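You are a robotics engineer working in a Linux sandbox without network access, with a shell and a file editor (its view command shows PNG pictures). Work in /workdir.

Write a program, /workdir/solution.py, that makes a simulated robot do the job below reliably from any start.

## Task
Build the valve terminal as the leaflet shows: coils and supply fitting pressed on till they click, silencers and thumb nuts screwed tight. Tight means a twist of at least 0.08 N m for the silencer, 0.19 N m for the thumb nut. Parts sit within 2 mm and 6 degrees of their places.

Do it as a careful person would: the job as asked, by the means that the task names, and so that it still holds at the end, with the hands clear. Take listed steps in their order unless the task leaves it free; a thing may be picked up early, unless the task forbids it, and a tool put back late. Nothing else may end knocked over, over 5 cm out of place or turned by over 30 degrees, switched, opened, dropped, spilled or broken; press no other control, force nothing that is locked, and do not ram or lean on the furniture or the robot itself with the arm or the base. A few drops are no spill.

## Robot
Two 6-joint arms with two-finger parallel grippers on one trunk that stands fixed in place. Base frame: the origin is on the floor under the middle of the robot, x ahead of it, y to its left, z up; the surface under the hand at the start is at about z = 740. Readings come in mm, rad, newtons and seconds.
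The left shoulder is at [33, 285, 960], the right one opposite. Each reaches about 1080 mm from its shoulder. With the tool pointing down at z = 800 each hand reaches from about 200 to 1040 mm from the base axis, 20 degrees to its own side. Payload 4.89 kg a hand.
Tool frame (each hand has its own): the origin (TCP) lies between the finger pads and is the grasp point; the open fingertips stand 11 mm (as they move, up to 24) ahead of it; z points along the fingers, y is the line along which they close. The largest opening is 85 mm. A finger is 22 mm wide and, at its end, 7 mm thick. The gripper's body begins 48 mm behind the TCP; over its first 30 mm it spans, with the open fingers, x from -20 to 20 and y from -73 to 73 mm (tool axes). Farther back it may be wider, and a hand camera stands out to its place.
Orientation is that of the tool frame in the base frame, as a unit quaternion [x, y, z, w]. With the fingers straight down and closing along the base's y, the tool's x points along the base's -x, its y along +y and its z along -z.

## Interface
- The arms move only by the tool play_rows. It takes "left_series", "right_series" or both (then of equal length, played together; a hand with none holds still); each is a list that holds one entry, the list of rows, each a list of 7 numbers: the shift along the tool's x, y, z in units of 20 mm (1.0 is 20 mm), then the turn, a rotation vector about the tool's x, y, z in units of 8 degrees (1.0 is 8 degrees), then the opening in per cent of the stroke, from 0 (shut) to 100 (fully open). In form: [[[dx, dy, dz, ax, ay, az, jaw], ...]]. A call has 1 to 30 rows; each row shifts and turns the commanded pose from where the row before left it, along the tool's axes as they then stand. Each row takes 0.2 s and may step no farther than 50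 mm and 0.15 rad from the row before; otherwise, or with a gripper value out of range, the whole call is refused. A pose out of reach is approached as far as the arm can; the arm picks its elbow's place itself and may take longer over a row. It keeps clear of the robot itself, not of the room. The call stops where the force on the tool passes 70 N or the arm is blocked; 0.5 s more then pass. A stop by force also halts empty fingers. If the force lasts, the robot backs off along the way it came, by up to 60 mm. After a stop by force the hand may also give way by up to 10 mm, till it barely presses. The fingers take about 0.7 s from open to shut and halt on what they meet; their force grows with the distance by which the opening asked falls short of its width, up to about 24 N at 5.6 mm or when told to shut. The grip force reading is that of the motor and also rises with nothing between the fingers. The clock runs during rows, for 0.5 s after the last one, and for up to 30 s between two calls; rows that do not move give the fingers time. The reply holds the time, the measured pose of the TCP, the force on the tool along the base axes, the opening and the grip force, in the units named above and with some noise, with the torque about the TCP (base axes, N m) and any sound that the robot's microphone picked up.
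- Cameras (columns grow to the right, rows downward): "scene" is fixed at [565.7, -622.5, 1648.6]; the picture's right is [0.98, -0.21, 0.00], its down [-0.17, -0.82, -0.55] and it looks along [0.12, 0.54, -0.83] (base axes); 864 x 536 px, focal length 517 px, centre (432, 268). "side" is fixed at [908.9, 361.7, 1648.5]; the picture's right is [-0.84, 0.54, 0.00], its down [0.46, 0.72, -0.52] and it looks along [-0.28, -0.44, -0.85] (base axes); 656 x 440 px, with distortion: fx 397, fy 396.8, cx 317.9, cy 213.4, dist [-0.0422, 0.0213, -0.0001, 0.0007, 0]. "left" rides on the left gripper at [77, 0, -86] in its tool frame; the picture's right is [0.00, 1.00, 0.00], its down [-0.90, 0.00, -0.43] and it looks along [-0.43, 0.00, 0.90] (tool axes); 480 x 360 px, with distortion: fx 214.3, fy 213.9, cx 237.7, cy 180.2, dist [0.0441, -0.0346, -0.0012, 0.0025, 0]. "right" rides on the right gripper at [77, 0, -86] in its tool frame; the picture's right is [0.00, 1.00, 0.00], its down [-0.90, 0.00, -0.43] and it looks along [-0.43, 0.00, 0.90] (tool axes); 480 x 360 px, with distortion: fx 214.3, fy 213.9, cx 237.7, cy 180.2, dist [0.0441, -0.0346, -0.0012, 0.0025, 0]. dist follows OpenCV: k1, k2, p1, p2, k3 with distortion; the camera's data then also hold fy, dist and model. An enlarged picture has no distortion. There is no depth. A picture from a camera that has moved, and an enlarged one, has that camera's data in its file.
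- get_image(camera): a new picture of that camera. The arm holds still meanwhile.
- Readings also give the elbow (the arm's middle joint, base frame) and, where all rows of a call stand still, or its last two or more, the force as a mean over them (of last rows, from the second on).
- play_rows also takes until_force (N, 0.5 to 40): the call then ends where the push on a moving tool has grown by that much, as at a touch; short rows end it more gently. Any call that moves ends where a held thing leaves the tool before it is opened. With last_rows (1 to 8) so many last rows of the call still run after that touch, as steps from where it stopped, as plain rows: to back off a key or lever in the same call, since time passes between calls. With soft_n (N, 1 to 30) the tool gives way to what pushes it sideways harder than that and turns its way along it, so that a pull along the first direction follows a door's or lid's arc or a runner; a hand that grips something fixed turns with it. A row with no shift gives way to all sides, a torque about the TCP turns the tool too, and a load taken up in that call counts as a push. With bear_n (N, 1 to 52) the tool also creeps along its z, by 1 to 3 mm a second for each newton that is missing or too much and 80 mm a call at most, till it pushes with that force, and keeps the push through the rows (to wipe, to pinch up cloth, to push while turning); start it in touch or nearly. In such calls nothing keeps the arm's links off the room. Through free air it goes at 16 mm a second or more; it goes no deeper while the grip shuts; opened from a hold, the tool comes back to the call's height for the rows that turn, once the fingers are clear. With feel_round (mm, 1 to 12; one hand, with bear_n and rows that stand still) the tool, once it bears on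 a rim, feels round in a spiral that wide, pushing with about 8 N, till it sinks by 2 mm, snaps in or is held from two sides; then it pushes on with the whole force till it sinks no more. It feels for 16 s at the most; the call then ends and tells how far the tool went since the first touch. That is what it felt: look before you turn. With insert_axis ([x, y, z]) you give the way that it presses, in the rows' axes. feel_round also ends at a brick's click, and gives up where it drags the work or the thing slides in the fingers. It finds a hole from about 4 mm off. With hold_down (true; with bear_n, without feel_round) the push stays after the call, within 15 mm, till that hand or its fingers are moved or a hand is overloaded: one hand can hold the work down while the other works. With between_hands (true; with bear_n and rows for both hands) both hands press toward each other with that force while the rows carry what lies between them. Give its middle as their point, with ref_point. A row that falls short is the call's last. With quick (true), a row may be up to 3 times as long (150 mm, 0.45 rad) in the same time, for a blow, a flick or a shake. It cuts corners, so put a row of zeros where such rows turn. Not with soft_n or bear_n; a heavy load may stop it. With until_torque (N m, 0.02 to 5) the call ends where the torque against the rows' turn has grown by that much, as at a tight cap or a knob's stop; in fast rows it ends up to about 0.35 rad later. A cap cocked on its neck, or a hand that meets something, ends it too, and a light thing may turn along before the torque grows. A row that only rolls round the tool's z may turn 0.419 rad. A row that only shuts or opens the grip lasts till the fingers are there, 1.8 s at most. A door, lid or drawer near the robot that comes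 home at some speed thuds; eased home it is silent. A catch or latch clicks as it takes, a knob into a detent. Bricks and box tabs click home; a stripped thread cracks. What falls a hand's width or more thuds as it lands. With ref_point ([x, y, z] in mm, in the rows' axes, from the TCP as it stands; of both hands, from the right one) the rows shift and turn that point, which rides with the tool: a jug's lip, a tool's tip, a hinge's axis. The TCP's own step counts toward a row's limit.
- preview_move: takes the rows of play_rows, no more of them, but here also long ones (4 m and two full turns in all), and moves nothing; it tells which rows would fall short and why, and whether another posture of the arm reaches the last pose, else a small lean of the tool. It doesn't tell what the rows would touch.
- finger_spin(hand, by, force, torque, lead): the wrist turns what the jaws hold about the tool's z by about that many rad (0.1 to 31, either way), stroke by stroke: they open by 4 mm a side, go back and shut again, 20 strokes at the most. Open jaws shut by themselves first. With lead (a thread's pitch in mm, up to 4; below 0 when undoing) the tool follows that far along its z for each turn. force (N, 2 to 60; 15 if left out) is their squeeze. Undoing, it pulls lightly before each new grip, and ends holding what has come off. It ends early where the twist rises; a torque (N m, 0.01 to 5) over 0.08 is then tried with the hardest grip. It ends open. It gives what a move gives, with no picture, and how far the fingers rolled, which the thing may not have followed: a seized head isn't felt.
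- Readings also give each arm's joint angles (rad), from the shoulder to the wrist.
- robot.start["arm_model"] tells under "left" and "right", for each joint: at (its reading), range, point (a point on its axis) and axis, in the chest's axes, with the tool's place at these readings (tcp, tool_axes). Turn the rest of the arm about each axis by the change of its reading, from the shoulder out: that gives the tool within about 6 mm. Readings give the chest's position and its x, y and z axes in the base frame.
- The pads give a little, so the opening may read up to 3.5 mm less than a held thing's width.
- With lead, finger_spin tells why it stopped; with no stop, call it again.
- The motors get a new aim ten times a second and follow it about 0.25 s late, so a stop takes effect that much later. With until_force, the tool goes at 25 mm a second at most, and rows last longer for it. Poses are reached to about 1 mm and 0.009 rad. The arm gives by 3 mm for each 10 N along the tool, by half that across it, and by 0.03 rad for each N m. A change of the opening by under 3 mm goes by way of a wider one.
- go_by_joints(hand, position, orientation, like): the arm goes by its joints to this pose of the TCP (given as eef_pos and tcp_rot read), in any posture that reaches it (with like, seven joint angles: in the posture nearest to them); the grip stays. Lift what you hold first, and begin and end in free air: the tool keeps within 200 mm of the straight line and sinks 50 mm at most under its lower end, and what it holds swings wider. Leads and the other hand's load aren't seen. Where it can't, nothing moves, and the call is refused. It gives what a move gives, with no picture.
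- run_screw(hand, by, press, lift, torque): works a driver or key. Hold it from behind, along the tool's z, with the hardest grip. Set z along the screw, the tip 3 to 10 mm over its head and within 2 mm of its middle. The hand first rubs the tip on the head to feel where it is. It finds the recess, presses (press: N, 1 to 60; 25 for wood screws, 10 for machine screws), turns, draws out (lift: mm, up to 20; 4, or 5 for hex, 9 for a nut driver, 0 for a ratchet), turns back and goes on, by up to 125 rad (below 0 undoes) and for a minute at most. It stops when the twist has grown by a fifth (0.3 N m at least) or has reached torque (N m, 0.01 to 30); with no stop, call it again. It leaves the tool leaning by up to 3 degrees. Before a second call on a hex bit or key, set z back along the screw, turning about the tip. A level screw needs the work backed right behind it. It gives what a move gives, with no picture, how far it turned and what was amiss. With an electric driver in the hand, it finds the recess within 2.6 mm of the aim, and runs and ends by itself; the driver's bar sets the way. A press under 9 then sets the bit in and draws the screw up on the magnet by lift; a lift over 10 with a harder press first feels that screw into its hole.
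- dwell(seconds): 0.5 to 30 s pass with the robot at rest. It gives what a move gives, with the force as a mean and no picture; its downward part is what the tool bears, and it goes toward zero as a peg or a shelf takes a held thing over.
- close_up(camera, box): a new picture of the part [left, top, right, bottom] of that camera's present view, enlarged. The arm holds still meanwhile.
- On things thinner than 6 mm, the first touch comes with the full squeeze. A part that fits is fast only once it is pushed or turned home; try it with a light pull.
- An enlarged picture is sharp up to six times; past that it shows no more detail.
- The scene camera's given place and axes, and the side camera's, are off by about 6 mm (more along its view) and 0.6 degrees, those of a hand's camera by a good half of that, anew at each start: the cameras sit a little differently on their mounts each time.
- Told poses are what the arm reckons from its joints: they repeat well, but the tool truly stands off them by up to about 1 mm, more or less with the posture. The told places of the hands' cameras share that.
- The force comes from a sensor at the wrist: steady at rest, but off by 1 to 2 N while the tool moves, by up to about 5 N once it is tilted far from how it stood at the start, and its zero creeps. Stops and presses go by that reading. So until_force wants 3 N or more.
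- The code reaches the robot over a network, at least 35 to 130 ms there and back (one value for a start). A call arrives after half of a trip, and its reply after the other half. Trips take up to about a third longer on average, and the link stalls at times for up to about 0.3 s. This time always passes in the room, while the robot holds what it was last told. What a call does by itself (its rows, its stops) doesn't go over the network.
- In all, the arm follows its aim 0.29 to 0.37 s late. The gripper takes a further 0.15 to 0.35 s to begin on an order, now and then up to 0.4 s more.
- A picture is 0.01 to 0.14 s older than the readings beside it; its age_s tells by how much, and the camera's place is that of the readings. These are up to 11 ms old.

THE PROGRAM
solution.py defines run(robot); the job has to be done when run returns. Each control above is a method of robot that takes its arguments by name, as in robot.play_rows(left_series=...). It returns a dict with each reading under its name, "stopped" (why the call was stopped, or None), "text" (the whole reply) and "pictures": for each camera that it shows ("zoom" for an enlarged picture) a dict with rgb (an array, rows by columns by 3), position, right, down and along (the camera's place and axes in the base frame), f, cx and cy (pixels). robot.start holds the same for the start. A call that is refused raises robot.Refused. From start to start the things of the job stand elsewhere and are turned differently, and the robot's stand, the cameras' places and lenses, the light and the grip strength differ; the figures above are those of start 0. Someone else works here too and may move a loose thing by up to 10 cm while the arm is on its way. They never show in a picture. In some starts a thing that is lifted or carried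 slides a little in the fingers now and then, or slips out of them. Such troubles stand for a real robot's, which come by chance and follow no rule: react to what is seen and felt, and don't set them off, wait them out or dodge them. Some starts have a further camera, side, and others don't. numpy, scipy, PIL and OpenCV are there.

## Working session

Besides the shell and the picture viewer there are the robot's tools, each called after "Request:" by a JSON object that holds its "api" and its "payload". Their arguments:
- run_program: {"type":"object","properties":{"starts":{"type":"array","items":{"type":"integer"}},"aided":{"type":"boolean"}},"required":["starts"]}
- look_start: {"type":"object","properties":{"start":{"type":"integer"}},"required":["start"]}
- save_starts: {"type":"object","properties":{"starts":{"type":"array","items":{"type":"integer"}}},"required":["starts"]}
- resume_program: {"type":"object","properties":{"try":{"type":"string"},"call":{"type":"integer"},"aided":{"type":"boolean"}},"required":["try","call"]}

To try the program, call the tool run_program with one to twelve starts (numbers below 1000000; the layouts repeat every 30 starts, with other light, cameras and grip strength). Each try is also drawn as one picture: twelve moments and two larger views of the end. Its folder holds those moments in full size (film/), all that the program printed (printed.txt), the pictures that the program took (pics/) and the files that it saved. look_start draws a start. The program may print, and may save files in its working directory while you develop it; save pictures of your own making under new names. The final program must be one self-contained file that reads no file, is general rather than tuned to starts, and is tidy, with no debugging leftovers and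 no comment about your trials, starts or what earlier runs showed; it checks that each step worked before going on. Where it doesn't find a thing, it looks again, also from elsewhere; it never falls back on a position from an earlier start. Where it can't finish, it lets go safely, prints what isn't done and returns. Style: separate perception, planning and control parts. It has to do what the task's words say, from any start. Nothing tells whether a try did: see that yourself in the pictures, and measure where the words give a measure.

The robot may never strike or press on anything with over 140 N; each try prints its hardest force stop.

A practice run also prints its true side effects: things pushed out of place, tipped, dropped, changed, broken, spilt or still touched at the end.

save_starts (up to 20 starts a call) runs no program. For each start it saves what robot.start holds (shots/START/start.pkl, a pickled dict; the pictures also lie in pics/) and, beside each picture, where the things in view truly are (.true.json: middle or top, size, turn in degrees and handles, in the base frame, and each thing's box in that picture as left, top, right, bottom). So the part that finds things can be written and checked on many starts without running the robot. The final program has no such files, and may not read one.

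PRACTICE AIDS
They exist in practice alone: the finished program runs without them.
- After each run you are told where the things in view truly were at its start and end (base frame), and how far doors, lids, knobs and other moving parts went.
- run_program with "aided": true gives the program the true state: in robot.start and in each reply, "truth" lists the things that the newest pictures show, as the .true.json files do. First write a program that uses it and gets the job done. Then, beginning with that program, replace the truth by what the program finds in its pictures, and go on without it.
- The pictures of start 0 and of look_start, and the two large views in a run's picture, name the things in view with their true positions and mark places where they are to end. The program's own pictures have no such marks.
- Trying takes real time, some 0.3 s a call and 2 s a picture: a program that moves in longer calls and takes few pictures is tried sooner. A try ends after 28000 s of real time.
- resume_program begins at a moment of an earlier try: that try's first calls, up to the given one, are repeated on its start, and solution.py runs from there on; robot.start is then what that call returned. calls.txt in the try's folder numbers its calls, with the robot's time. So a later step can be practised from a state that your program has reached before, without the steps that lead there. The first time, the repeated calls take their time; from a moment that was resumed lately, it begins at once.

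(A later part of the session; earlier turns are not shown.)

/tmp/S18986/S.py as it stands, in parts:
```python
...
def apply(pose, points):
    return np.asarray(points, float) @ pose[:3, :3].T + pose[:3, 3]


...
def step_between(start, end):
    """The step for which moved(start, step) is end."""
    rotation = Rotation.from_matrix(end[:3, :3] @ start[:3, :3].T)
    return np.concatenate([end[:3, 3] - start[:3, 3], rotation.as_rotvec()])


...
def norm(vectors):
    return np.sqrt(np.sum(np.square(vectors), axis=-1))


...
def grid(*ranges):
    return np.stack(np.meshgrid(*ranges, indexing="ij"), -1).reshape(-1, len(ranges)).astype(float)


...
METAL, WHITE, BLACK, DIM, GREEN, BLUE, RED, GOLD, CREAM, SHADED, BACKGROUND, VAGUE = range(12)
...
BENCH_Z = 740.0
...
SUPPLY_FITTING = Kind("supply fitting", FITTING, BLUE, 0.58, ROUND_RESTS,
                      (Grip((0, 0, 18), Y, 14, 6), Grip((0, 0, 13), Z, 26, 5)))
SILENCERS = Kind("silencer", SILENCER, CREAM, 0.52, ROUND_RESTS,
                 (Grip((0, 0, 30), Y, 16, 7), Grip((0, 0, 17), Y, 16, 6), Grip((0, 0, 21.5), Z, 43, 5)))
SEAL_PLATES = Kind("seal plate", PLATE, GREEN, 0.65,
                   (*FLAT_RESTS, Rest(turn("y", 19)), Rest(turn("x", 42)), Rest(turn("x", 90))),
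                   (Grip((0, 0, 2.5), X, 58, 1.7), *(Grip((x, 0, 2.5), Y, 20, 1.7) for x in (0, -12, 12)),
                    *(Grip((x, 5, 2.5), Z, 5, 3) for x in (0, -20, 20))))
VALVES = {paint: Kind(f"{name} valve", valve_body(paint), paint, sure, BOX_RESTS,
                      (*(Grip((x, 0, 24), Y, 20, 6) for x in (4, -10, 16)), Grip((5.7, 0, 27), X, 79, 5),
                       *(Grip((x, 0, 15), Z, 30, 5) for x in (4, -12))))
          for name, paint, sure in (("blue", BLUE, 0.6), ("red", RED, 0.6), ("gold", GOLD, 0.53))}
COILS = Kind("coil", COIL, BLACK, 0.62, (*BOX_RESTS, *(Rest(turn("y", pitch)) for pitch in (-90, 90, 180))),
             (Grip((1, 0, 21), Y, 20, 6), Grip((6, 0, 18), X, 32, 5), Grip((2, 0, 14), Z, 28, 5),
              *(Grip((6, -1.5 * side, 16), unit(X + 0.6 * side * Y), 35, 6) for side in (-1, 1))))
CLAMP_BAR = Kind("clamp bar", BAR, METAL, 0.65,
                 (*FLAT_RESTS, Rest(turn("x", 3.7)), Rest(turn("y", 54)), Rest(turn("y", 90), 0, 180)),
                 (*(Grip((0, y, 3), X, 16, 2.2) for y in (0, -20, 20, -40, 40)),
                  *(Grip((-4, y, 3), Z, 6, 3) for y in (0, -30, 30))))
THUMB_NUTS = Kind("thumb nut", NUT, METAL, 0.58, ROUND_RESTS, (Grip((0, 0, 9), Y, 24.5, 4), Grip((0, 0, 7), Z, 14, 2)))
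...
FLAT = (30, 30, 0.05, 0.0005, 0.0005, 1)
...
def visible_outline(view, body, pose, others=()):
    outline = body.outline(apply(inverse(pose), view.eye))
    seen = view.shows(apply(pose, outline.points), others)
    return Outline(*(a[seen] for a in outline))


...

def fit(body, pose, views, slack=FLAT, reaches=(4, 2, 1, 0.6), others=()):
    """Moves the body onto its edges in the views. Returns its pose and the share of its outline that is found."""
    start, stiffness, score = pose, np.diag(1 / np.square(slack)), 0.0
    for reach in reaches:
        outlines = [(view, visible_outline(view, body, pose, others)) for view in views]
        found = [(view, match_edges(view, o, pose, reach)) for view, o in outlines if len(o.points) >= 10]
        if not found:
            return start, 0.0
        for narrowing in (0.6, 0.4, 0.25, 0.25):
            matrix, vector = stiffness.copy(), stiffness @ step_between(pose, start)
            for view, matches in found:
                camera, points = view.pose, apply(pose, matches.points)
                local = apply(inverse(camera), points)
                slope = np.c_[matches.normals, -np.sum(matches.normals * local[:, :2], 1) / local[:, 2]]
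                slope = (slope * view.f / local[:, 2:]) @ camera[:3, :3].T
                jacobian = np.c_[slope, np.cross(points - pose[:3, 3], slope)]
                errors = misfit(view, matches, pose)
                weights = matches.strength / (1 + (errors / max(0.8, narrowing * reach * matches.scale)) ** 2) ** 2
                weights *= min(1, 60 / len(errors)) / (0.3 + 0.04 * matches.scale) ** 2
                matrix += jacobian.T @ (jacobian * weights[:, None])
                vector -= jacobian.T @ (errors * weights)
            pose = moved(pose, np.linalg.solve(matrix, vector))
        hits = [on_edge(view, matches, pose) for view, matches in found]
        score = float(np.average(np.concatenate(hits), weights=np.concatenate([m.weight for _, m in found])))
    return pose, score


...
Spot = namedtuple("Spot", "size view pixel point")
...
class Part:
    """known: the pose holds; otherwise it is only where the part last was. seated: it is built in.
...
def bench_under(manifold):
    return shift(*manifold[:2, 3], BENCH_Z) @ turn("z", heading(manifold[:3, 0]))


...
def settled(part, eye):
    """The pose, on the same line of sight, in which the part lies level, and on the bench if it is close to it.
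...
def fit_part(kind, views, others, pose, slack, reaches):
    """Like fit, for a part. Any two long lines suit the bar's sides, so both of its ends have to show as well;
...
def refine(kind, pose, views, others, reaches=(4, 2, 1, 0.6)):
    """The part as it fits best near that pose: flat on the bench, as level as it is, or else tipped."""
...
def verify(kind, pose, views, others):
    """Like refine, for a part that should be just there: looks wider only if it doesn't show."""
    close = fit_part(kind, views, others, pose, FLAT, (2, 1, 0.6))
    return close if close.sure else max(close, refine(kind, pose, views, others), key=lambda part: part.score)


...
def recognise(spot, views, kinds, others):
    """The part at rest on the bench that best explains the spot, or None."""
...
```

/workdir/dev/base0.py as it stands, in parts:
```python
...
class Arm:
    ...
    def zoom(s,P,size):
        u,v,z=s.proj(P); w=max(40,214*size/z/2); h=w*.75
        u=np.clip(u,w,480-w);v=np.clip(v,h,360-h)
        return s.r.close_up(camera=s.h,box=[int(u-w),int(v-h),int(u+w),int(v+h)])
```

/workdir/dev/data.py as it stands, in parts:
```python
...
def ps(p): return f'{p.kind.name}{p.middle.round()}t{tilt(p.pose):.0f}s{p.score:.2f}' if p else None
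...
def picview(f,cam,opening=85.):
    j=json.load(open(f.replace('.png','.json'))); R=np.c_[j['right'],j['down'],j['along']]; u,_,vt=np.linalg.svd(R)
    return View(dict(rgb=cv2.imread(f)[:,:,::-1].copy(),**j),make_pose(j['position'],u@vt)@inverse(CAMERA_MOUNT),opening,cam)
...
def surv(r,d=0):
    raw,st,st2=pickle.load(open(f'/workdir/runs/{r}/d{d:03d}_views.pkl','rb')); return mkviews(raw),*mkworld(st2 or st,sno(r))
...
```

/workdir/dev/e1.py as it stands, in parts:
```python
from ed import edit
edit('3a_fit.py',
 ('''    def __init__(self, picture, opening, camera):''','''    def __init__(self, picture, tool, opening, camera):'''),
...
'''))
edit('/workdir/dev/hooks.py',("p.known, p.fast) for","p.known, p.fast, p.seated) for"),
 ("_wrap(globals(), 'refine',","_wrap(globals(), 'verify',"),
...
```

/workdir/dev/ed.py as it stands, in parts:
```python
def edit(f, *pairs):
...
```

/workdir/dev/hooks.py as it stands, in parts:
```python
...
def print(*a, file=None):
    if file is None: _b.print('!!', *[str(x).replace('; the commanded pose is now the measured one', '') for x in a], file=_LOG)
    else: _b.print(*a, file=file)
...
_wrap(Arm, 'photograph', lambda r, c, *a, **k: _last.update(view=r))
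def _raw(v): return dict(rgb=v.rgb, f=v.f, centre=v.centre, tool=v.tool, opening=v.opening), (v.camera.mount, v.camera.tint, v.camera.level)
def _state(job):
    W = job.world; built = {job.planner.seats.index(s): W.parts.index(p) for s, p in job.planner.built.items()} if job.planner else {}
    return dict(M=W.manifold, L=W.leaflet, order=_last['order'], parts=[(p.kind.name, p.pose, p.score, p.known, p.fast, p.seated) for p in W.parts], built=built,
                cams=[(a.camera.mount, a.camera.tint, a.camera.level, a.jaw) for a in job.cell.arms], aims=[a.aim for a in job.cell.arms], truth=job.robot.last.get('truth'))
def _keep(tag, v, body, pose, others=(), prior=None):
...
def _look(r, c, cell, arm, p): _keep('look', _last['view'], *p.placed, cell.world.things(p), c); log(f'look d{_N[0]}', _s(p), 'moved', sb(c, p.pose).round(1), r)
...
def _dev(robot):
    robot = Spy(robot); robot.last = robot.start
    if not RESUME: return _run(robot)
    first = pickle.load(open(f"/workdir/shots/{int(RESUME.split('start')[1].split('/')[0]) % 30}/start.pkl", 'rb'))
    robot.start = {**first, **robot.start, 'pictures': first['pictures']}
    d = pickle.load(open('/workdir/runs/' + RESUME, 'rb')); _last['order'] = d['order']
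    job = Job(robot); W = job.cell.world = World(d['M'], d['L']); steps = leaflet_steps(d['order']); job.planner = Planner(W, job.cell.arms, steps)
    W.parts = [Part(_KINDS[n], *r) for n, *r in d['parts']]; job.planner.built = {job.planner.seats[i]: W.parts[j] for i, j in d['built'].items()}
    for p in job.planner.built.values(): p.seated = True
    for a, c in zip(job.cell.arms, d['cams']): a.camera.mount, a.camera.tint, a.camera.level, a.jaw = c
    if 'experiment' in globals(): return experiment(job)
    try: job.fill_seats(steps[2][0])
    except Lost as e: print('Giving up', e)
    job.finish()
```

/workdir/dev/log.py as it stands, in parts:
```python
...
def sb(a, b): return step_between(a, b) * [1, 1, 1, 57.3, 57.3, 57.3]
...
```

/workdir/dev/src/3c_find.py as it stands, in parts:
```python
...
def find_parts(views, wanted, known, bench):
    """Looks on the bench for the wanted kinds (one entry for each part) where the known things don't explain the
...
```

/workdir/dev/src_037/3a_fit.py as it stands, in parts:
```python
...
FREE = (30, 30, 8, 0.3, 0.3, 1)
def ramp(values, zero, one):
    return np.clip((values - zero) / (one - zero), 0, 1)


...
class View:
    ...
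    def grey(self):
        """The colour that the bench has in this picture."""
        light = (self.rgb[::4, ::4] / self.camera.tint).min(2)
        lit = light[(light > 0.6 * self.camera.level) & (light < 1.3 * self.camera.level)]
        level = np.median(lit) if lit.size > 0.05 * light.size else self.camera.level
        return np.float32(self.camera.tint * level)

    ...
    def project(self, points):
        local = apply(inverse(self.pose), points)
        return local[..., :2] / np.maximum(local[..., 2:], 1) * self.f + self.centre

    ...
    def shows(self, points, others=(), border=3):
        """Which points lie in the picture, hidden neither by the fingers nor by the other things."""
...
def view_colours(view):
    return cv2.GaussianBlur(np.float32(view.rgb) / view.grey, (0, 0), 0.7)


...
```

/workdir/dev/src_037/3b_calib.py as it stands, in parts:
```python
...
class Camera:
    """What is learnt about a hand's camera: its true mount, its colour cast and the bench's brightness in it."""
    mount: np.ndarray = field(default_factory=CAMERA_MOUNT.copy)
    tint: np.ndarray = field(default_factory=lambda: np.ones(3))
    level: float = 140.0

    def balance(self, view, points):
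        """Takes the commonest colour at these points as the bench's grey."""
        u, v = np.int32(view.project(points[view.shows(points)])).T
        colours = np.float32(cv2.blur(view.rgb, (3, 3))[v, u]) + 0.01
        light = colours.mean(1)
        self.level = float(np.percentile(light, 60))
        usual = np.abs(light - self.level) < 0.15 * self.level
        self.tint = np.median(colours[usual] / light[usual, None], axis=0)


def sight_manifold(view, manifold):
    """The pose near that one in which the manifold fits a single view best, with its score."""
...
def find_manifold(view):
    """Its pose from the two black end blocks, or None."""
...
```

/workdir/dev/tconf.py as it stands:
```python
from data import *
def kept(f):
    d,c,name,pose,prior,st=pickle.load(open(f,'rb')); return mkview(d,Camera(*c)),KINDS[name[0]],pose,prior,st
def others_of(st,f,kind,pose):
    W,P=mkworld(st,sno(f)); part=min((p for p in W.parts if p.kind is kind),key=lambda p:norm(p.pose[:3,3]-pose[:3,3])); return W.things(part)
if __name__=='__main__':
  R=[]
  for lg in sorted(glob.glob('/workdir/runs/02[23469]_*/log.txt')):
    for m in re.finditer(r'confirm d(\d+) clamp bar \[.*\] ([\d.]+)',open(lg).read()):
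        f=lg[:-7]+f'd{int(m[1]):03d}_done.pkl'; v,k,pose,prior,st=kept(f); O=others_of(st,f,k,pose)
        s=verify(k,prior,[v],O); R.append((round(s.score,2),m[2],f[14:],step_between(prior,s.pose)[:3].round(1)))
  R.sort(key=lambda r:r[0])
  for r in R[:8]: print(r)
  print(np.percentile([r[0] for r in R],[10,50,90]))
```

View /workdir/v/a.png

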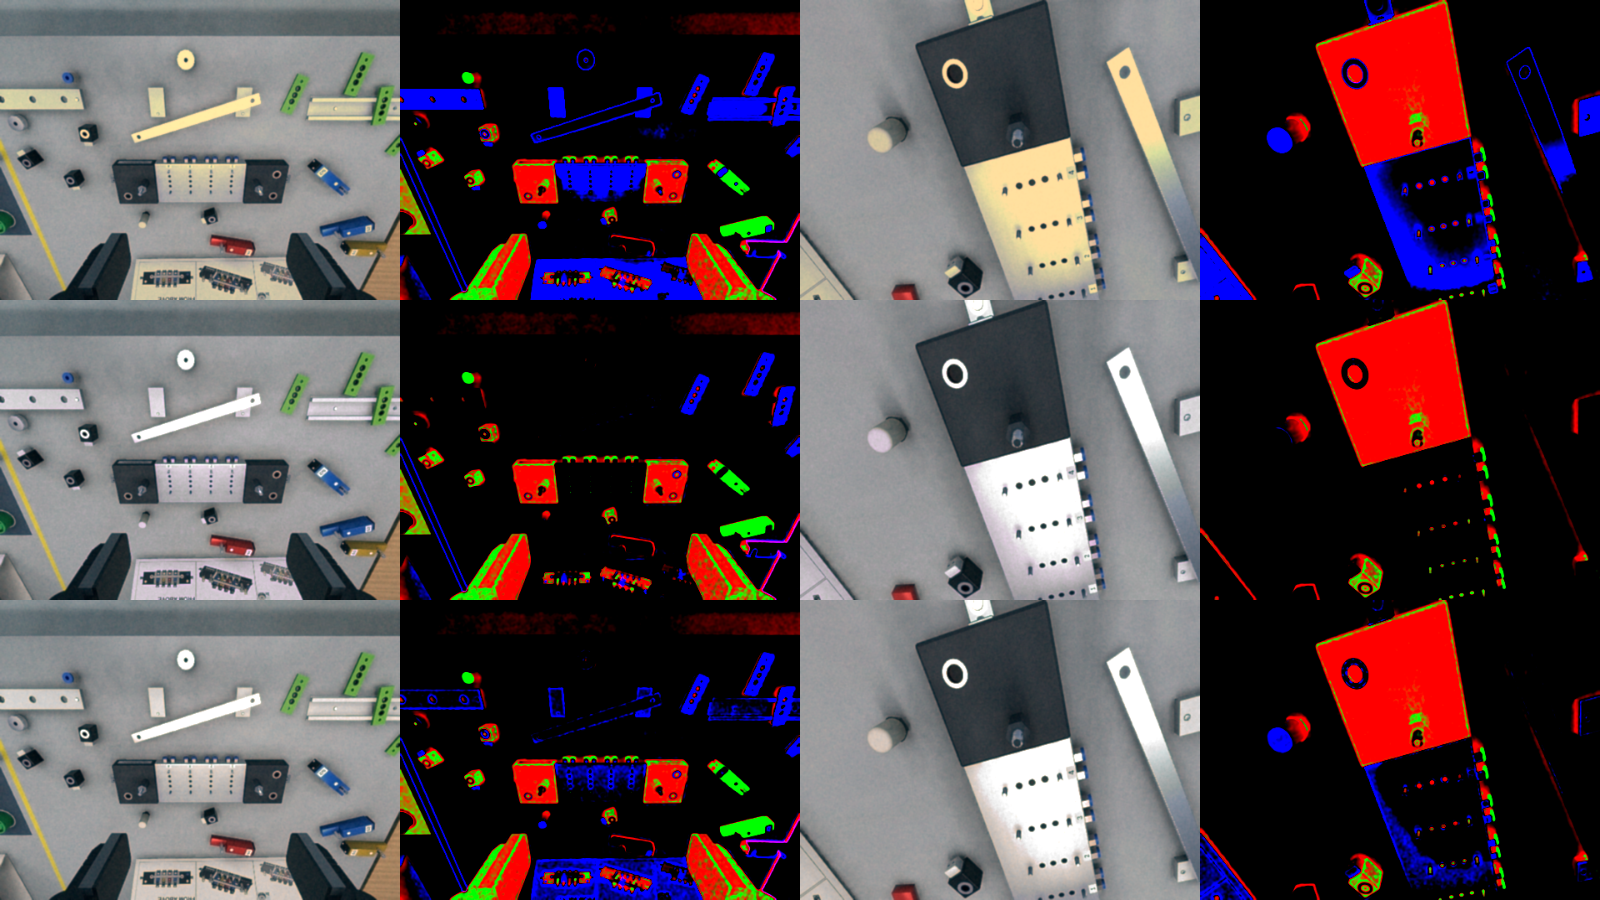

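```bash
cd /workdir/dev; export OMP_NUM_THREADS=1 OPENBLAS_NUM_THREADS=1; cp -r src src_038; cat > e.py <<'E'
from ed import edit
edit('3a_fit.py',
('''    return cv2.GaussianBlur(np.float32(view.rgb) / view.grey, (0, 0), 0.7)
''','''    """The picture relative to the bench's grey. An overexposed channel is made up from the other two."""
    colours = np.float32((view.rgb - view.camera.black) / (view.grey - view.camera.black))
    overexposed, brightest = ramp(np.float32(view.rgb), 235, 250), colours.max(2)
    r, g, b = np.moveaxis(colours, -1, 0)
    g += overexposed[..., 1] * (brightest - g)
    r += overexposed[..., 0] * (np.clip(g + 0.7 * (g - b), r, brightest) - r)
    b += overexposed[..., 2] * (np.clip(g + 0.7 * (g - r), b, brightest) - b)
    return cv2.GaussianBlur(colours, (0, 0), 0.7)
'''))
edit('3b_calib.py',
('''    """What is learnt about a hand's camera: its true mount, its colour cast and the bench's brightness in it."""
''','''    """What is learnt about a hand's camera: its true mount, the bench's colour cast and brightness in it,
    and what is left of the cast in the dark."""
'''),
('''    level: float = 140.0
''','''    level: float = 140.0
    black: np.ndarray = field(default_factory=lambda: np.zeros(3))
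'''),
(('        """Takes the commonest colour','        light = colours.mean(1)'),
'''        """Takes the commonest colour at these points as the bench's grey, and the view's darkest parts as black."""
        u, v = np.int32(view.project(points[view.shows(points)])).T
        picture = np.float32(cv2.blur(view.rgb, (3, 3))) + 0.01
        colours = picture[v, u]
'''),
('''light[usual, None], axis=0)
''','''light[usual, None], axis=0)
        dark = np.median(picture[picture.max(2) <= np.percentile(picture.max(2), 8)], axis=0)
        self.black = (dark - dark.mean() * self.tint) / max(0.5, 1 - dark.mean() / self.level)
'''))
edit('/workdir/dev/hooks.py',('v.camera.tint, v.camera.level)','v.camera.tint, v.camera.level, v.camera.black)'),('a.camera.level, a.jaw) for','a.camera.level, a.camera.black, a.jaw) for'),
('a.camera.level, a.jaw = c','a.camera.level, a.camera.black, a.jaw = c if len(c) == 5 else (*c[:3], np.zeros(3), c[3])'))
E
python e.py; cat > t.py <<'E'
from data import *
old=lambda view: cv2.GaussianBlur(np.float32(view.rgb)/view.grey,(0,0),.7)
new=S.view_colours
for r in sys.argv[1:]:
    r=glob.glob(f'/workdir/runs/*_start{r}')[-1]
    fs=sorted(glob.glob(r+'/pics/*zoom.png'))[:8]
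    for name,fn in (('old',lru_cache(48)(old)),('new',new)):
        S.view_colours=fn
        cam=Camera(); V=[picview(f,cam) for f in fs]
        bench=grid(np.arange(580,920,10),np.arange(-280,281,10),[BENCH_Z]); cam.balance(V[0],bench); b0=cam.black
        M=find_manifold(V[0])
        cam.balance(V[2],apply(bench_under(M),grid(range(-200,140,10),range(-280,281,10),[0])))
        print(r[14:],name,np.array([sight_manifold(V[i],M)[1] for i in (3,4,5,6)]),*((cam.tint,round(cam.level),b0.round(1),cam.black.round(1)) if name=='new' else ()))
E
(python t.py 237 124 83 89 > a.txt 2>&1 & python t.py 218 194 183 229 > b.txt 2>&1; wait); cat a.txt b.txt
```

```text
038_start237 old [0.46 0.33 0.42 0.25]
038_start237 new [0.78 0.8  0.8  0.81] [0.49 1.04 1.47] 169 [-6.7  0.4  6.3] [-6.9 -0.3  7.1]
026_start124 old [0.88 0.86 0.89 0.84]
026_start124 new [0.88 0.86 0.88 0.83] [1.03 1.02 0.94] 221 [-0.2 -0.5  0.7] [-0.2  0.2  0. ]
022_start83 old [0.9  0.89 0.92 0.9 ]
022_start83 new [0.9  0.89 0.92 0.89] [0.97 1.04 0.99] 155 [-0.5  0.4  0.1] [-1.3  0.6  0.7]
022_start89 old [0.89 0.9  0.85 0.88]
022_start89 new [0.89 0.89 0.85 0.88] [1.05 1.03 0.92] 143 [ 0.5  0.2 -0.7] [-0.3  0.2  0.1]
037_start218 old [0.9  0.9  0.91 0.87]
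037_start218 new [0.9  0.9  0.91 0.87] [1.02 1.02 0.96] 173 [-0.4 -0.6  0.9] [-0.1 -0.2  0.3]
033_start194 old [0.88 0.89 0.86 0.89]
033_start194 new [0.88 0.89 0.86 0.89] [0.98 1.02 1.  ] 136 [-0.2  0.1  0. ] [-1.1  0.3  0.8]
029_start183 old [0.89 0.91 0.91 0.9 ]
029_start183 new [0.89 0.91 0.91 0.89] [0.99 1.01 1.01] 200 [ 3.  -1.5 -1.4] [-1.  -0.7  1.7]
038_start229 old [0.87 0.9  0.91 0.87]
038_start229 new [0.87 0.89 0.91 0.87] [1.03 1.03 0.94] 150 [ 0.1  0.1 -0.2] [-0.2 -0.2  0.4]
```

```bash
cd /workdir/dev; export OMP_NUM_THREADS=1 OPENBLAS_NUM_THREADS=1; cat > tcol.py <<'E'
from tconf import *
import S, sys
old=lru_cache(48)(lambda view: cv2.GaussianBlur(np.float32(view.rgb)/view.grey,(0,0),.7)); new=S.view_colours
fs=sorted(glob.glob('/workdir/runs/0[23][0-9]_*/d*_look.pkl')+glob.glob('/workdir/runs/0[23][0-9]_*/d*_done.pkl'))[int(sys.argv[1])::2]
D={}
for f in fs:
    if int(f[14:17])<22: continue
    try: v,k,pose,prior,st=kept(f)
    except Exception: continue
    px=np.int32(np.clip(v.project(apply(pose,k.body.skin)),0,v.size-1))
    if (v.rgb[px[:,1],px[:,0]].max(1)>235).mean()<.05: continue
    r=[]
    for fn in (old,new):
        S.view_colours=fn; r.append(fit(k.body,pose,[v],FLAT,(2,1,.6)))
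    D.setdefault(k.name,[]).append(r[1][1]-r[0][1])
    if abs(r[1][1]-r[0][1])>.08 or norm((r[1][0]-r[0][0])[:3,3])>.7: print(f[14:],k.name,round(r[0][1],2),round(r[1][1],2),(r[1][0]-r[0][0])[:3,3].round(1))
for k,d in D.items(): print(k,len(d),np.percentile(d,[0,10,50,90,100]))
E
(timeout 550 python -u tcol.py 0 > a.txt 2>&1 &  timeout 550 python -u tcol.py 1 > b.txt 2>&1; wait); cat a.txt b.txt
```

```text
022_start71/d088_look.pkl thumb nut 0.85 0.0 [-0. -0. -0.]
026_start124/d011_look.pkl silencer 0.63 0.72 [-0.1 -0.2 -0. ]
029_start183/d101_done.pkl thumb nut 0.61 0.8 [-0.  0. -0.]
037_start220/d084_look.pkl thumb nut 0.88 0.6 [-0. -0.  0.]
coil 109 [-0.02 -0.   -0.    0.    0.01]
clamp bar 109 [-0.01 -0.   -0.    0.    0.01]
thumb nut 56 [-0.85 -0.02 -0.    0.01  0.19]
blue valve 16 [-0. -0.  0.  0.  0.]
red valve 8 [-0. -0. -0. -0. -0.]
gold valve 15 [-0.04 -0.03 -0.    0.    0.  ]
supply fitting 3 [-0. -0. -0.  0.  0.]
silencer 3 [-0.    0.    0.    0.07  0.09]
023_start100/d100_done.pkl thumb nut 0.81 0.73 [-0. -0. -0.]
024_start114/d081_look.pkl thumb nut 0.0 0.84 [0. 0. 0.]
blue valve 19 [-0. -0.  0.  0.  0.]
clamp bar 114 [-0.01 -0.    0.    0.    0.01]
coil 95 [-0.01 -0.   -0.    0.    0.  ]
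red valve 8 [-0. -0.  0.  0.  0.]
gold valve 17 [-0.02 -0.01 -0.    0.    0.  ]
thumb nut 50 [-0.08 -0.02 -0.    0.    0.84]
supply fitting 2 [-0. -0. -0. -0. -0.]
seal plate 1 [-0. -0. -0. -0. -0.]
```

```bash
cd /workdir/dev; export OMP_NUM_THREADS=1 OPENBLAS_NUM_THREADS=1; cat > t.py <<'E'
from tconf import *
old=lru_cache(48)(lambda view: cv2.GaussianBlur(np.float32(view.rgb)/view.grey,(0,0),.7)); new=S.view_colours
ims=[]
for f in ('022_start71/d088_look.pkl','024_start114/d081_look.pkl','037_start220/d084_look.pkl','029_start183/d101_done.pkl'):
    v,k,pose,prior,st=kept('/workdir/runs/'+f)
    for fn in (old,new):
        S.view_colours=fn; p=pose; out=[]
        for r in (2,1,.6):
            n=len(visible_outline(v,k.body,p).points); p,s=fit(k.body,p,[v],FLAT,(r,)); out.append((n,round(s,2),sb(pose,p).round(1).tolist()) if 0 else (n,round(s,2),(step_between(pose,p)*[1,1,1,57,57,57]).round(1).tolist()))
        p,s=fit(k.body,pose,[v],FLAT,(2,1,.6)); print(f,out,round(s,2),(step_between(pose,p)*[1,1,1,57,57,57]).round(1))
E
python t.py
```

```text
022_start71/d088_look.pkl [(98, 0.8, [-0.0, -0.0, 0.0, -0.0, 0.0, -5.7]), (98, 0.82, [-0.0, -0.0, 0.0, -0.0, 0.0, -12.1]), (98, 0.83, [0.0, -0.0, 0.0, -0.0, -0.0, -3.2])] 0.85 [ 0. -0. -0.  0. -0. -7.]
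022_start71/d088_look.pkl [(98, 0.79, [-0.0, -0.0, 0.0, -0.0, 0.0, -6.5]), (98, 0.83, [-0.0, -0.0, 0.0, -0.0, 0.0, -13.2]), (98, 0.84, [-0.0, -0.0, 0.0, -0.0, 0.0, -3.7])] 0.0 [-0.  -0.  -0.  -0.   0.  62.4]
024_start114/d081_look.pkl [(97, 0.83, [-0.0, -0.0, 0.0, -0.0, -0.0, -8.9]), (97, 0.88, [-0.0, 0.0, 0.0, -0.0, -0.0, -16.9]), (97, 0.88, [-0.0, 0.0, 0.0, -0.0, -0.0, -25.1])] 0.0 [ 0.  -0.  -0.  -0.   0.  66.6]
024_start114/d081_look.pkl [(97, 0.83, [-0.0, 0.0, 0.0, 0.0, -0.0, -9.7]), (97, 0.88, [-0.0, 0.0, 0.0, -0.0, -0.0, -17.8]), (97, 0.88, [0.0, 0.0, 0.0, -0.0, -0.0, -26.3])] 0.84 [ 0.  -0.  -0.   0.  -0.   9.2]
037_start220/d084_look.pkl [(97, 0.9, [-0.1, -0.0, 0.0, -0.0, 0.0, -6.6]), (97, 0.88, [-0.0, -0.0, 0.0, -0.0, 0.0, 1.3]), (97, 0.85, [-0.0, -0.0, 0.0, -0.0, 0.0, -10.1])] 0.88 [-0.  -0.   0.   0.  -0.  -8.1]
037_start220/d084_look.pkl [(97, 0.89, [-0.0, -0.0, 0.0, -0.0, 0.0, -7.0]), (97, 0.88, [-0.0, -0.0, 0.0, -0.0, 0.0, 0.8]), (97, 0.89, [-0.0, -0.0, 0.0, -0.0, 0.0, 9.1])] 0.6 [ -0.   -0.    0.   -0.    0.  -17.5]
029_start183/d101_done.pkl [(97, 0.71, [0.0, -0.1, 0.0, 0.0, -0.0, 6.3]), (97, 0.78, [0.1, -0.1, 0.0, -0.0, -0.0, 13.1]), (97, 0.85, [0.1, -0.0, 0.0, -0.0, -0.0, 13.4])] 0.61 [ 0.  -0.1 -0.  -0.  -0.  -5.3]
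029_start183/d101_done.pkl [(97, 0.71, [0.0, -0.1, 0.0, 0.0, -0.0, 6.3]), (97, 0.79, [0.1, -0.1, 0.0, -0.0, -0.0, 12.6]), (98, 0.85, [0.1, -0.0, 0.0, -0.0, -0.0, 16.3])] 0.8 [ 0.  -0.  -0.   0.  -0.  15.8]
```

```bash
cd /workdir/dev; export OMP_NUM_THREADS=1 OPENBLAS_NUM_THREADS=1; sed -n '/^class Body/,/def cast/p' src/2a_body.py; cat > e.py <<'E'
from ed import edit
edit('3a_fit.py',
('''    """Moves the body onto its edges in the views. Returns its pose and the share of its outline that is found."""
    start, stiffness, score = pose, np.diag(1 / np.square(slack)), 0.0
''','''    """Moves the body onto its edges in the views; a round one isn't turned about its own axis.
    Returns its pose and the share of its outline that is found."""
    start, stiffness, score = pose, np.diag(1 / np.square(slack)), 0.0
    if all(solid.round for solid in body.solids):
        stiffness[3:, 3:] += 1e6 * np.outer(pose[:3, 2], pose[:3, 2])
'''))
E
python e.py; cat > tround.py <<'E'
from tconf import *
import S, sys
src=open('/workdir/dev/src_038/3a_fit.py').read(); i=src.index('def fit(')
ns=dict(vars(S)); exec(src[i:],ns); old=ns['fit']; new=S.fit
fs=sorted(glob.glob(f'/workdir/runs/03[3478]_*/d*_{sys.argv[1]}.pkl'))
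D={}
for f in fs:
    v,k,pose,prior,st=kept(f)
    if k.rests[0].period: continue
    O=others_of(st,f,k,pose); r=[]
    for fn in (old,new):
        S.fit=fn; r.append(refine(k,prior,[v],O,(6,4,2,1,.6)) if 'look' in f else verify(k,prior,[v],O))
    a,b=r; D.setdefault(k.name,[]).append((a.score,b.score))
    if max(a.score,b.score)>.35 and (norm(a.middle-b.middle)>1.5 or a.score-b.score>.08 or b.score-a.score>.2): print(f[14:],ps(a),'->',ps(b),flush=True)
for k,d in D.items(): print(k,len(d),*np.percentile(d,[0,3,10,50,90],axis=0).T)
E
(timeout 550 python -u tround.py look > a.txt 2>&1 &  timeout 550 python -u tround.py done > b.txt 2>&1; wait); cat a.txt b.txt
```

```text
class Body:
    """A rigid thing made of boxes and of cylinders along its z. Its edges are looked for at points spacing mm
    apart, but at no more than per_edge points each."""

    def __init__(self, solids, spacing=2.0, per_edge=60):
        self.solids, self.spacing, self.per_edge = solids, spacing, per_edge
        self.low = np.array([s.low for s in solids], float)
        self.high = np.array([s.high for s in solids], float)
        self.round = np.array([s.round for s in solids])
        self.paint = np.array([s.paint for s in solids])
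        self.middles, self.halves = (self.low + self.high) / 2, (self.high - self.low) / 2
        self.corners = grid(*zip(self.low.min(0), self.high.max(0)))
        self.middle = self.corners.mean(0)
        self.radius = norm(self.corners[0] - self.middle)

    @cached_property
    def edges(self):
        """Points on all edges and rims, with the direction of the edge at each."""
        points, directions = [], []
        for low, high, middle, half, is_round in zip(self.low, self.high, self.middles, self.halves, self.round):
            levels = [high[2]] if half[2] < 0.15 else [low[2], high[2]]
            if is_round:
                angles = spaced(0, 2 * np.pi, min(self.spacing / half[0], 0.4))
                for z in levels:
                    points.append(np.c_[middle[:2] + half[0] * np.c_[np.cos(angles), np.sin(angles)], z + 0 * angles])
                    directions.append(np.c_[-np.sin(angles), np.cos(angles), 0 * angles])
                continue
            for axis in np.flatnonzero(half > 0.6):
                ranges = [(low[0], high[0]), (low[1], high[1]), levels]
                ranges[axis] = spaced(low[axis], high[axis], max(self.spacing, 2 * half[axis] / self.per_edge))
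                points.append(grid(*ranges))
                directions.append(np.tile(np.eye(3)[axis], (len(points[-1]), 1)))
        return np.concatenate(points), np.concatenate(directions)

    @cached_property
    def skin(self):
        """Points all over the surface, for clearance checks."""
        points = []
        for low, high, middle, half, is_round in zip(self.low, self.high, self.middles, self.halves, self.round):
            if half[2] < 0.15:
                continue
            ranges = [np.linspace(a, b, 2 + int((b - a) / max(4, self.spacing))) for a, b in zip(low, high)]
            if is_round:
                angle, z = grid(spaced(0, 2 * np.pi, min(max(3, self.spacing) / half[0], 0.8)), ranges[2]).T
                points.append(np.c_[middle[:2] + half[0] * np.c_[np.cos(angle), np.sin(angle)], z])
            else:
                block = grid(*ranges)
                points.append(block[(np.abs(block - middle) > half - 1e-6).any(1)])
        points = np.concatenate(points)
        return points[np.unique(np.round(points / 0.7), axis=0, return_index=True)[1]]

    def distance(self, points):
        """How far each point lies outside the body; below zero inside."""
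        offset = np.abs(points[:, None] - self.middles)
        beyond = offset - self.halves
        beyond[:, self.round, 0] = norm(offset[:, self.round, :2]) - self.halves[self.round, 0]
        beyond[:, self.round, 1] = -np.inf
        return (norm(np.maximum(beyond, 0)) + np.minimum(beyond.max(2), 0)).min(1)

    def cast(self, eye, rays, shrink=0.0):
034_start213/d092_look.pkl thumb nut[ 757. -301.  738.]t180s0.46 -> thumb nut[ 746. -303.  747.]t0s0.83
034_start228/d048_look.pkl thumb nut[764.  36. 747.]t0s0.91 -> thumb nut[764.  39. 748.]t25s0.62
037_start218/d007_look.pkl supply fitting[656. 231. 778.]t0s0.78 -> supply fitting[656. 230. 779.]t0s0.82
037_start222/d007_look.pkl supply fitting[804. 181. 776.]t5s0.59 -> supply fitting[805. 180. 779.]t0s0.76
037_start222/d009_look.pkl supply fitting[805. 181. 776.]t0s0.70 -> supply fitting[804. 180. 778.]t0s0.76
037_start222/d011_look.pkl supply fitting[805. 181. 776.]t0s0.71 -> supply fitting[805. 180. 779.]t0s0.79
037_start224/d007_look.pkl supply fitting[807. 131. 775.]t0s0.79 -> supply fitting[805. 132. 779.]t0s0.84
037_start224/d103_look.pkl thumb nut[ 925. -119.  747.]t1s0.14 -> thumb nut[ 925. -119.  747.]t0s0.84
037_start258/d100_look.pkl thumb nut[ 689. -329.  737.]t180s0.51 -> thumb nut[ 676. -328.  747.]t0s0.82
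038_start239/d039_look.pkl thumb nut[902.  25. 747.]t0s0.76 -> thumb nut[915.  24. 738.]t180s0.51
supply fitting 68 [0.07 0.54 0.6  0.82 0.88] [0.08 0.54 0.61 0.82 0.87]
silencer 117 [0.1  0.55 0.59 0.67 0.76] [0.1  0.55 0.58 0.67 0.76]
thumb nut 131 [0.03 0.45 0.68 0.8  0.89] [0.02 0.6  0.76 0.85 0.94]
033_start199/d015_done.pkl silencer[851. -92. 783.]t0s0.56 -> silencer[850. -92. 784.]t0s0.59
033_start200/d085_done.pkl thumb nut[720.  95. 811.]t0s0.60 -> thumb nut[720.  95. 811.]t0s0.84
033_start203/d105_done.pkl thumb nut[817. 196. 819.]t0s0.92 -> thumb nut[820. 194. 812.]t0s0.82
033_start204/d010_done.pkl silencer[751.  83. 781.]t0s0.60 -> silencer[750.  82. 784.]t0s0.63
034_start205/d010_done.pkl silencer[651. 133. 781.]t0s0.65 -> silencer[650. 132. 784.]t0s0.58
034_start210/d093_done.pkl thumb nut[ 721. -205.  812.]t0s0.78 -> thumb nut[ 720. -205.  812.]t0s0.67
037_start217/d100_done.pkl thumb nut[ 620. -205.  811.]t0s0.74 -> thumb nut[ 619. -205.  811.]t0s0.62
037_start221/d100_done.pkl thumb nut[670.  -5. 812.]t0s0.78 -> thumb nut[669.  -5. 812.]t0s0.69
037_start222/d005_done.pkl supply fitting[802. 180. 782.]t0s0.54 -> supply fitting[803. 181. 780.]t0s0.62
037_start224/d005_done.pkl supply fitting[806. 132. 776.]t0s0.13 -> supply fitting[806. 132. 776.]t0s0.66
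038_start240/d005_done.pkl supply fitting[706.  31. 776.]t0s0.60 -> supply fitting[706.  31. 776.]t0s0.80
supply fitting 50 [0.13 0.57 0.66 0.72 0.8 ] [0.62 0.67 0.69 0.74 0.81]
silencer 94 [0.44 0.53 0.54 0.6  0.65] [0.53 0.56 0.57 0.63 0.68]
thumb nut 94 [0.6  0.66 0.69 0.76 0.84] [0.62 0.7  0.75 0.8  0.85]
```

```bash
cd /workdir/dev; export OMP_NUM_THREADS=1 OPENBLAS_NUM_THREADS=1; sed -i 's/    if all(solid.round for solid in body.solids):/    if body.round.all():/' src/3a_fit.py; cat > t.py <<'E'
from tconf import *
for f in ('034_start228/d048_look.pkl','038_start239/d039_look.pkl'):
    f='/workdir/runs/'+f; v,k,pose,prior,st=kept(f); O=others_of(st,f,k,pose); R=(6,4,2,1,.6)
    level=fit_part(k,[v],O,prior,FLAT,R); tipped=fit_part(k,[v],O,level.pose,FREE,R)
    print(ps(Part(k,prior)),ps(level),ps(tipped),[ps(fit_part(k,[v],O,s,FLAT,R[-3:])) for s in (settled(p,v.eye) for p in (tipped,level)) if s is not None])
    m=Part(k,prior).middle
    print(ps(refine(k,prior,[v],O,R)), ps(recognise(Spot(0,v,v.project(m),m),[v],[k],O)))
E
python t.py; (timeout 500 python -u tsurv.py '037_*' '038_start23[0-5]' > a.txt 2>&1 &  timeout 500 python -u tsurv.py '034_*' '038_start23[6-9]' > b.txt 2>&1; wait); cat a.txt b.txt | cut -c1-200 | grep -v ' 18 [0-9]*s$'
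```

```text
thumb nut[765.  40. 748.]t25s0.00 thumb nut[764.  39. 748.]t25s0.62 thumb nut[764.  28. 736.]t19s0.70 ['thumb nut[764.  29. 736.]t0s0.53']
thumb nut[764.  39. 748.]t25s0.62 thumb nut[764.  37. 747.]t0s0.96
thumb nut[901.  26. 747.]t180s0.00 thumb nut[905.  25. 747.]t180s0.51 thumb nut[913.  25. 738.]t168s0.56 ['thumb nut[915.  24. 738.]t180s0.51', 'thumb nut[905.  25. 747.]t180s0.51']
thumb nut[915.  24. 738.]t180s0.51 thumb nut[902.  25. 747.]t0s0.80
037_start217 18 32s supply fitting[ 478. -217.  747.]t90s0.67 thumb nut[ 572. -324.  747.]t180s0.65
037_start218 18 13s MISS ('clamp bar', [562.0, 76.0, 751.0], 7)
037_start222 18 20s blue valve[916.  95. 760.]t0s0.62
037_start224 18 29s blue valve[774. 333. 760.]t1s0.62
037_start225 18 20s coil[875. -57. 754.]t95s0.76 MISS ('solenoid coil', [875.0, -65.0, 754.0], 8)
037_start226 18 12s MISS ('clamp bar', [591.0, 63.0, 743.0], 7)
037_start258 18 17s clamp bar[571. -81. 748.]t52s0.74 silencer[ 644. -174.  748.]t90s0.56
038_start232 18 49s thumb nut[ 839. -285.  747.]t180s0.61 coil[ 771. -327.  754.]t0s0.63 supply fitting[ 625. -455.  753.]t0s0.55
038_start234 18 16s thumb nut[809. -79. 747.]t180s0.76
038_start235 18 41s thumb nut[472.  66. 753.]t98s0.58 MISS ('thumb nut', [827.0, -306.0, 747.0], 321)
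034_start206 18 31s supply fitting[743. -36. 747.]t90s0.71 MISS ('clamp bar', [680.0, 59.0, 754.0], 17)
034_start208 18 43s blue valve[725. 100. 760.]t0s0.62 MISS ('solenoid coil', [768.0, 82.0, 754.0], 9) ('silencer', [630.0, 18.0, 761.0], 12)
034_start209 18 18s blue valve[765. 230. 760.]t0s0.61 MISS ('silencer', [745.0, -85.0, 761.0], 10)
034_start211 18 27s coil[ 839. -282.  754.]t0s0.62
034_start212 18 16s thumb nut[ 677. -129.  747.]t180s0.66
034_start214 18 44s blue valve[892. 372. 760.]t0s0.57
034_start228 18 43s silencer[ 647. -174.  746.]t93s0.58 clamp bar[572. -80. 748.]t54s0.67
038_start236 17 25s
038_start238 18 53s blue valve[726. 101. 761.]t0s0.62
038_start239 18 23s thumb nut[644. 100. 756.]t92s0.59
```

```bash
cd /workdir/dev; export OMP_NUM_THREADS=1 OPENBLAS_NUM_THREADS=1; sed -n '/^def clashes/,$p' src/3c_find.py; cat > t.py <<'E'
from data import *
src=open('/workdir/dev/src_038/3a_fit.py').read(); i=src.index('def fit(')
ns=dict(vars(S)); exec(src[i:],ns); old=ns['fit']; new=S.fit
ALL=[SUPPLY_FITTING,*[SILENCERS]*2,*[SEAL_PLATES]*4,VALVES[BLUE],VALVES[BLUE],VALVES[RED],VALVES[GOLD],*[COILS]*4,CLAMP_BAR,*[THUMB_NUTS]*2]
for r in sys.argv[1:]:
    V,W,P=surv(r)
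    for fn in (old,new):
        S.fit=fn; F=find_parts(V,ALL,W.fixed,W.bench); print(r,[ps(p) for p in F if p.kind.body.round.all()])
E
(python t.py 034_start208 > a.txt 2>&1 & python t.py 034_start209 038_start235 > b.txt 2>&1; wait); cat a.txt b.txt
```

```text
def clashes(part, things, eye):
    """Whether the sighting lies inside the bench or the things, or is one of them seen at a wrong distance."""
    body, sight = part.kind.body, unit(part.middle - eye)
    skin = apply(raised(part.pose, 2), 0.6 * body.skin + 0.4 * body.middle)
    offsets = [apply(thing.pose, body.middle) - part.middle for thing in things if thing.body is body]
    return (skin[:, 2].min() < BENCH_Z - 1 or any(norm(np.cross(offset, sight)) < 8 for offset in offsets) or
            any(np.mean(thing.body.distance(apply(inverse(thing.pose), skin)) < 0) > 0.3 for thing in things))


def find_parts(views, wanted, known, bench):
    """Looks on the bench for the wanted kinds (one entry for each part) where the known things don't explain the
    views. Returns the best sightings, no more of a kind than are wanted."""
    kinds, counts, sightings, found = {kind.name: kind for kind in wanted}, Counter(k.name for k in wanted), [], []
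    for spot in worthwhile([spot for view in views for spot in bench_spots(view, known)], bench):
        eye, sure = spot.view.eye, [part for part in found if part.sure]
        margin = 0.08 if spot.size > 6 else 0.0
        open_names = counts - Counter(part.kind.name for part in found if part.score > part.kind.sure + margin)
        covering = [part for part, _ in sightings if part.hides(spot.point[None], eye)]
        if not open_names or len(covering) > 2 or any(part in sure for part in covering):
            continue
        seen = recognise(spot, views, [kinds[name] for name in open_names], known + [part.placed for part in sure])
        if seen and seen.score > LIKELY:
            sightings, found = sorted([*sightings, (seen, eye)], key=lambda s: s[0].kind.sure - s[0].score), []
            for part, eye in sightings:
                if (sum(other.kind is part.kind for other in found) < counts[part.kind.name] and
                        not clashes(part, known + [other.placed for other in found], eye)):
                    found.append(part)
    return found


def find_stray(views, kind, guesses, known, bench):
    """The likeliest sighting of a part: at one of the guessed poses, at rest on the bench, or lying on or against
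    the known things."""
    def sightings():
        yield from (refine(kind, pose, views, known, (6, 4, 2, 1, 0.6)) for pose in guesses)
        yield from find_parts(views, [kind], known, bench)
        plain = [thing for thing in known if thing.body is not LEAFLET]
        spots = [spot for view in views for spot in bench_spots(view, known) + miscoloured_spots(view, plain)]
        spots = [spot for spot in worthwhile(spots, bench) if paint_amounts(spot)[kind.paint] >= 15]
        yield from (recognise_tumbled(spot, views, kind, known) for spot in spots[:5])

    best = Part(kind, guesses[0])
    for seen in sightings() if views else ():
        if seen and seen.score > best.score and not clashes(seen, known, views[0].eye):
            best = seen
        if best.score > kind.sure + 0.05:
            break
    return best


def measure_hold(body, hold, view):
    """The pose of a held part in the tool's frame, and whether that can be relied on. Its depth is left as it was
    unless it has plainly slid, which it doesn't do into the hand. Of a faint part the picture tells only how far it
    has moved across the sight, and of the bar nothing along its length."""
    views, reaches = [view.from_the_hand()], (3, 1.5, 0.8, 0.5)
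    steady, steady_score = fit(body, hold, views, (3, 1, 0.1, 0.02, 0.02, 0.03), reaches)
    guesses = [shift(x, 0, z) @ turn("y", pitch) @ hold for x, z in ((0, 0), (5, 0), (-5, 0), (0, 5))
               for pitch in (0, -12, 12)]
    slides = (fit(body, guess, views, (8, 1, 4, 0.03, 0.3, 0.05), (5, *reaches)) for guess in guesses)
    slid, slid_score = max(((pose, score) for pose, score in slides if (pose @ inverse(hold))[2, 3] > -3),
                           key=lambda result: result[1], default=(hold, 0.0))
    lead = max(0.1 - 0.06 * norm(apply(steady, body.middle) - apply(hold, body.middle)), -0.01)
    pose, score = (slid, slid_score) if slid_score > steady_score + lead else (steady, steady_score)
    if body is BAR:
        pose = pose @ shift(0, apply(inverse(pose), hold[:3, 3])[1])
    if score > SURE + 0.05:
        return pose, True
    before, after = apply(hold, body.middle), apply(pose, body.middle)
    if score > POSSIBLE and norm(np.cross(after - before, unit(before - views[0].eye))) > 1.6:
        return pose, False
    return fit(body, hold, views, (1, 0.5, 0.01, 0.001, 0.001, 0.03), reaches)[0], True


034_start208 ['silencer[910. -51. 761.]t0s0.77', 'thumb nut[ 837. -173.  747.]t0s0.81', 'silencer[631.  19. 761.]t0s0.75', 'supply fitting[ 924. -185.  753.]t0s0.79', 'thumb nut[ 782. -220.  747.]t0s0.77']
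034_start208 ['thumb nut[ 837. -173.  747.]t0s0.83', 'silencer[910. -51. 761.]t0s0.77', 'silencer[631.  11. 750.]t0s0.76', 'thumb nut[ 782. -220.  747.]t0s0.79', 'supply fitting[ 924. -185.  753.]t0s0.78']
034_start209 ['thumb nut[ 735. -368.  748.]t16s0.92', 'silencer[745. -85. 761.]t0s0.81', 'thumb nut[902.  25. 747.]t0s0.86', 'silencer[ 902. -143.  761.]t0s0.79', 'supply fitting[ 762. -179.  753.]t0s0.82']
034_start209 ['silencer[748. -90. 753.]t0s0.81', 'thumb nut[901.  25. 747.]t0s0.86', 'silencer[ 902. -144.  761.]t0s0.79', 'supply fitting[ 762. -179.  753.]t0s0.81', 'thumb nut[ 734. -367.  747.]t0s0.80']
038_start235 ['thumb nut[ 541. -160.  747.]t0s0.89', 'silencer[ 530. -208.  761.]t0s0.79', 'supply fitting[ 751. -186.  753.]t0s0.78', 'silencer[ 667. -217.  761.]t0s0.66', 'thumb nut[ 830. -306.  746.]t24s0.69']
038_start235 ['thumb nut[ 541. -160.  747.]t0s0.89', 'silencer[ 530. -209.  761.]t0s0.79', 'silencer[ 667. -217.  761.]t0s0.70', 'supply fitting[ 750. -185.  753.]t0s0.75', 'thumb nut[472.  66. 753.]t98s0.58']
```

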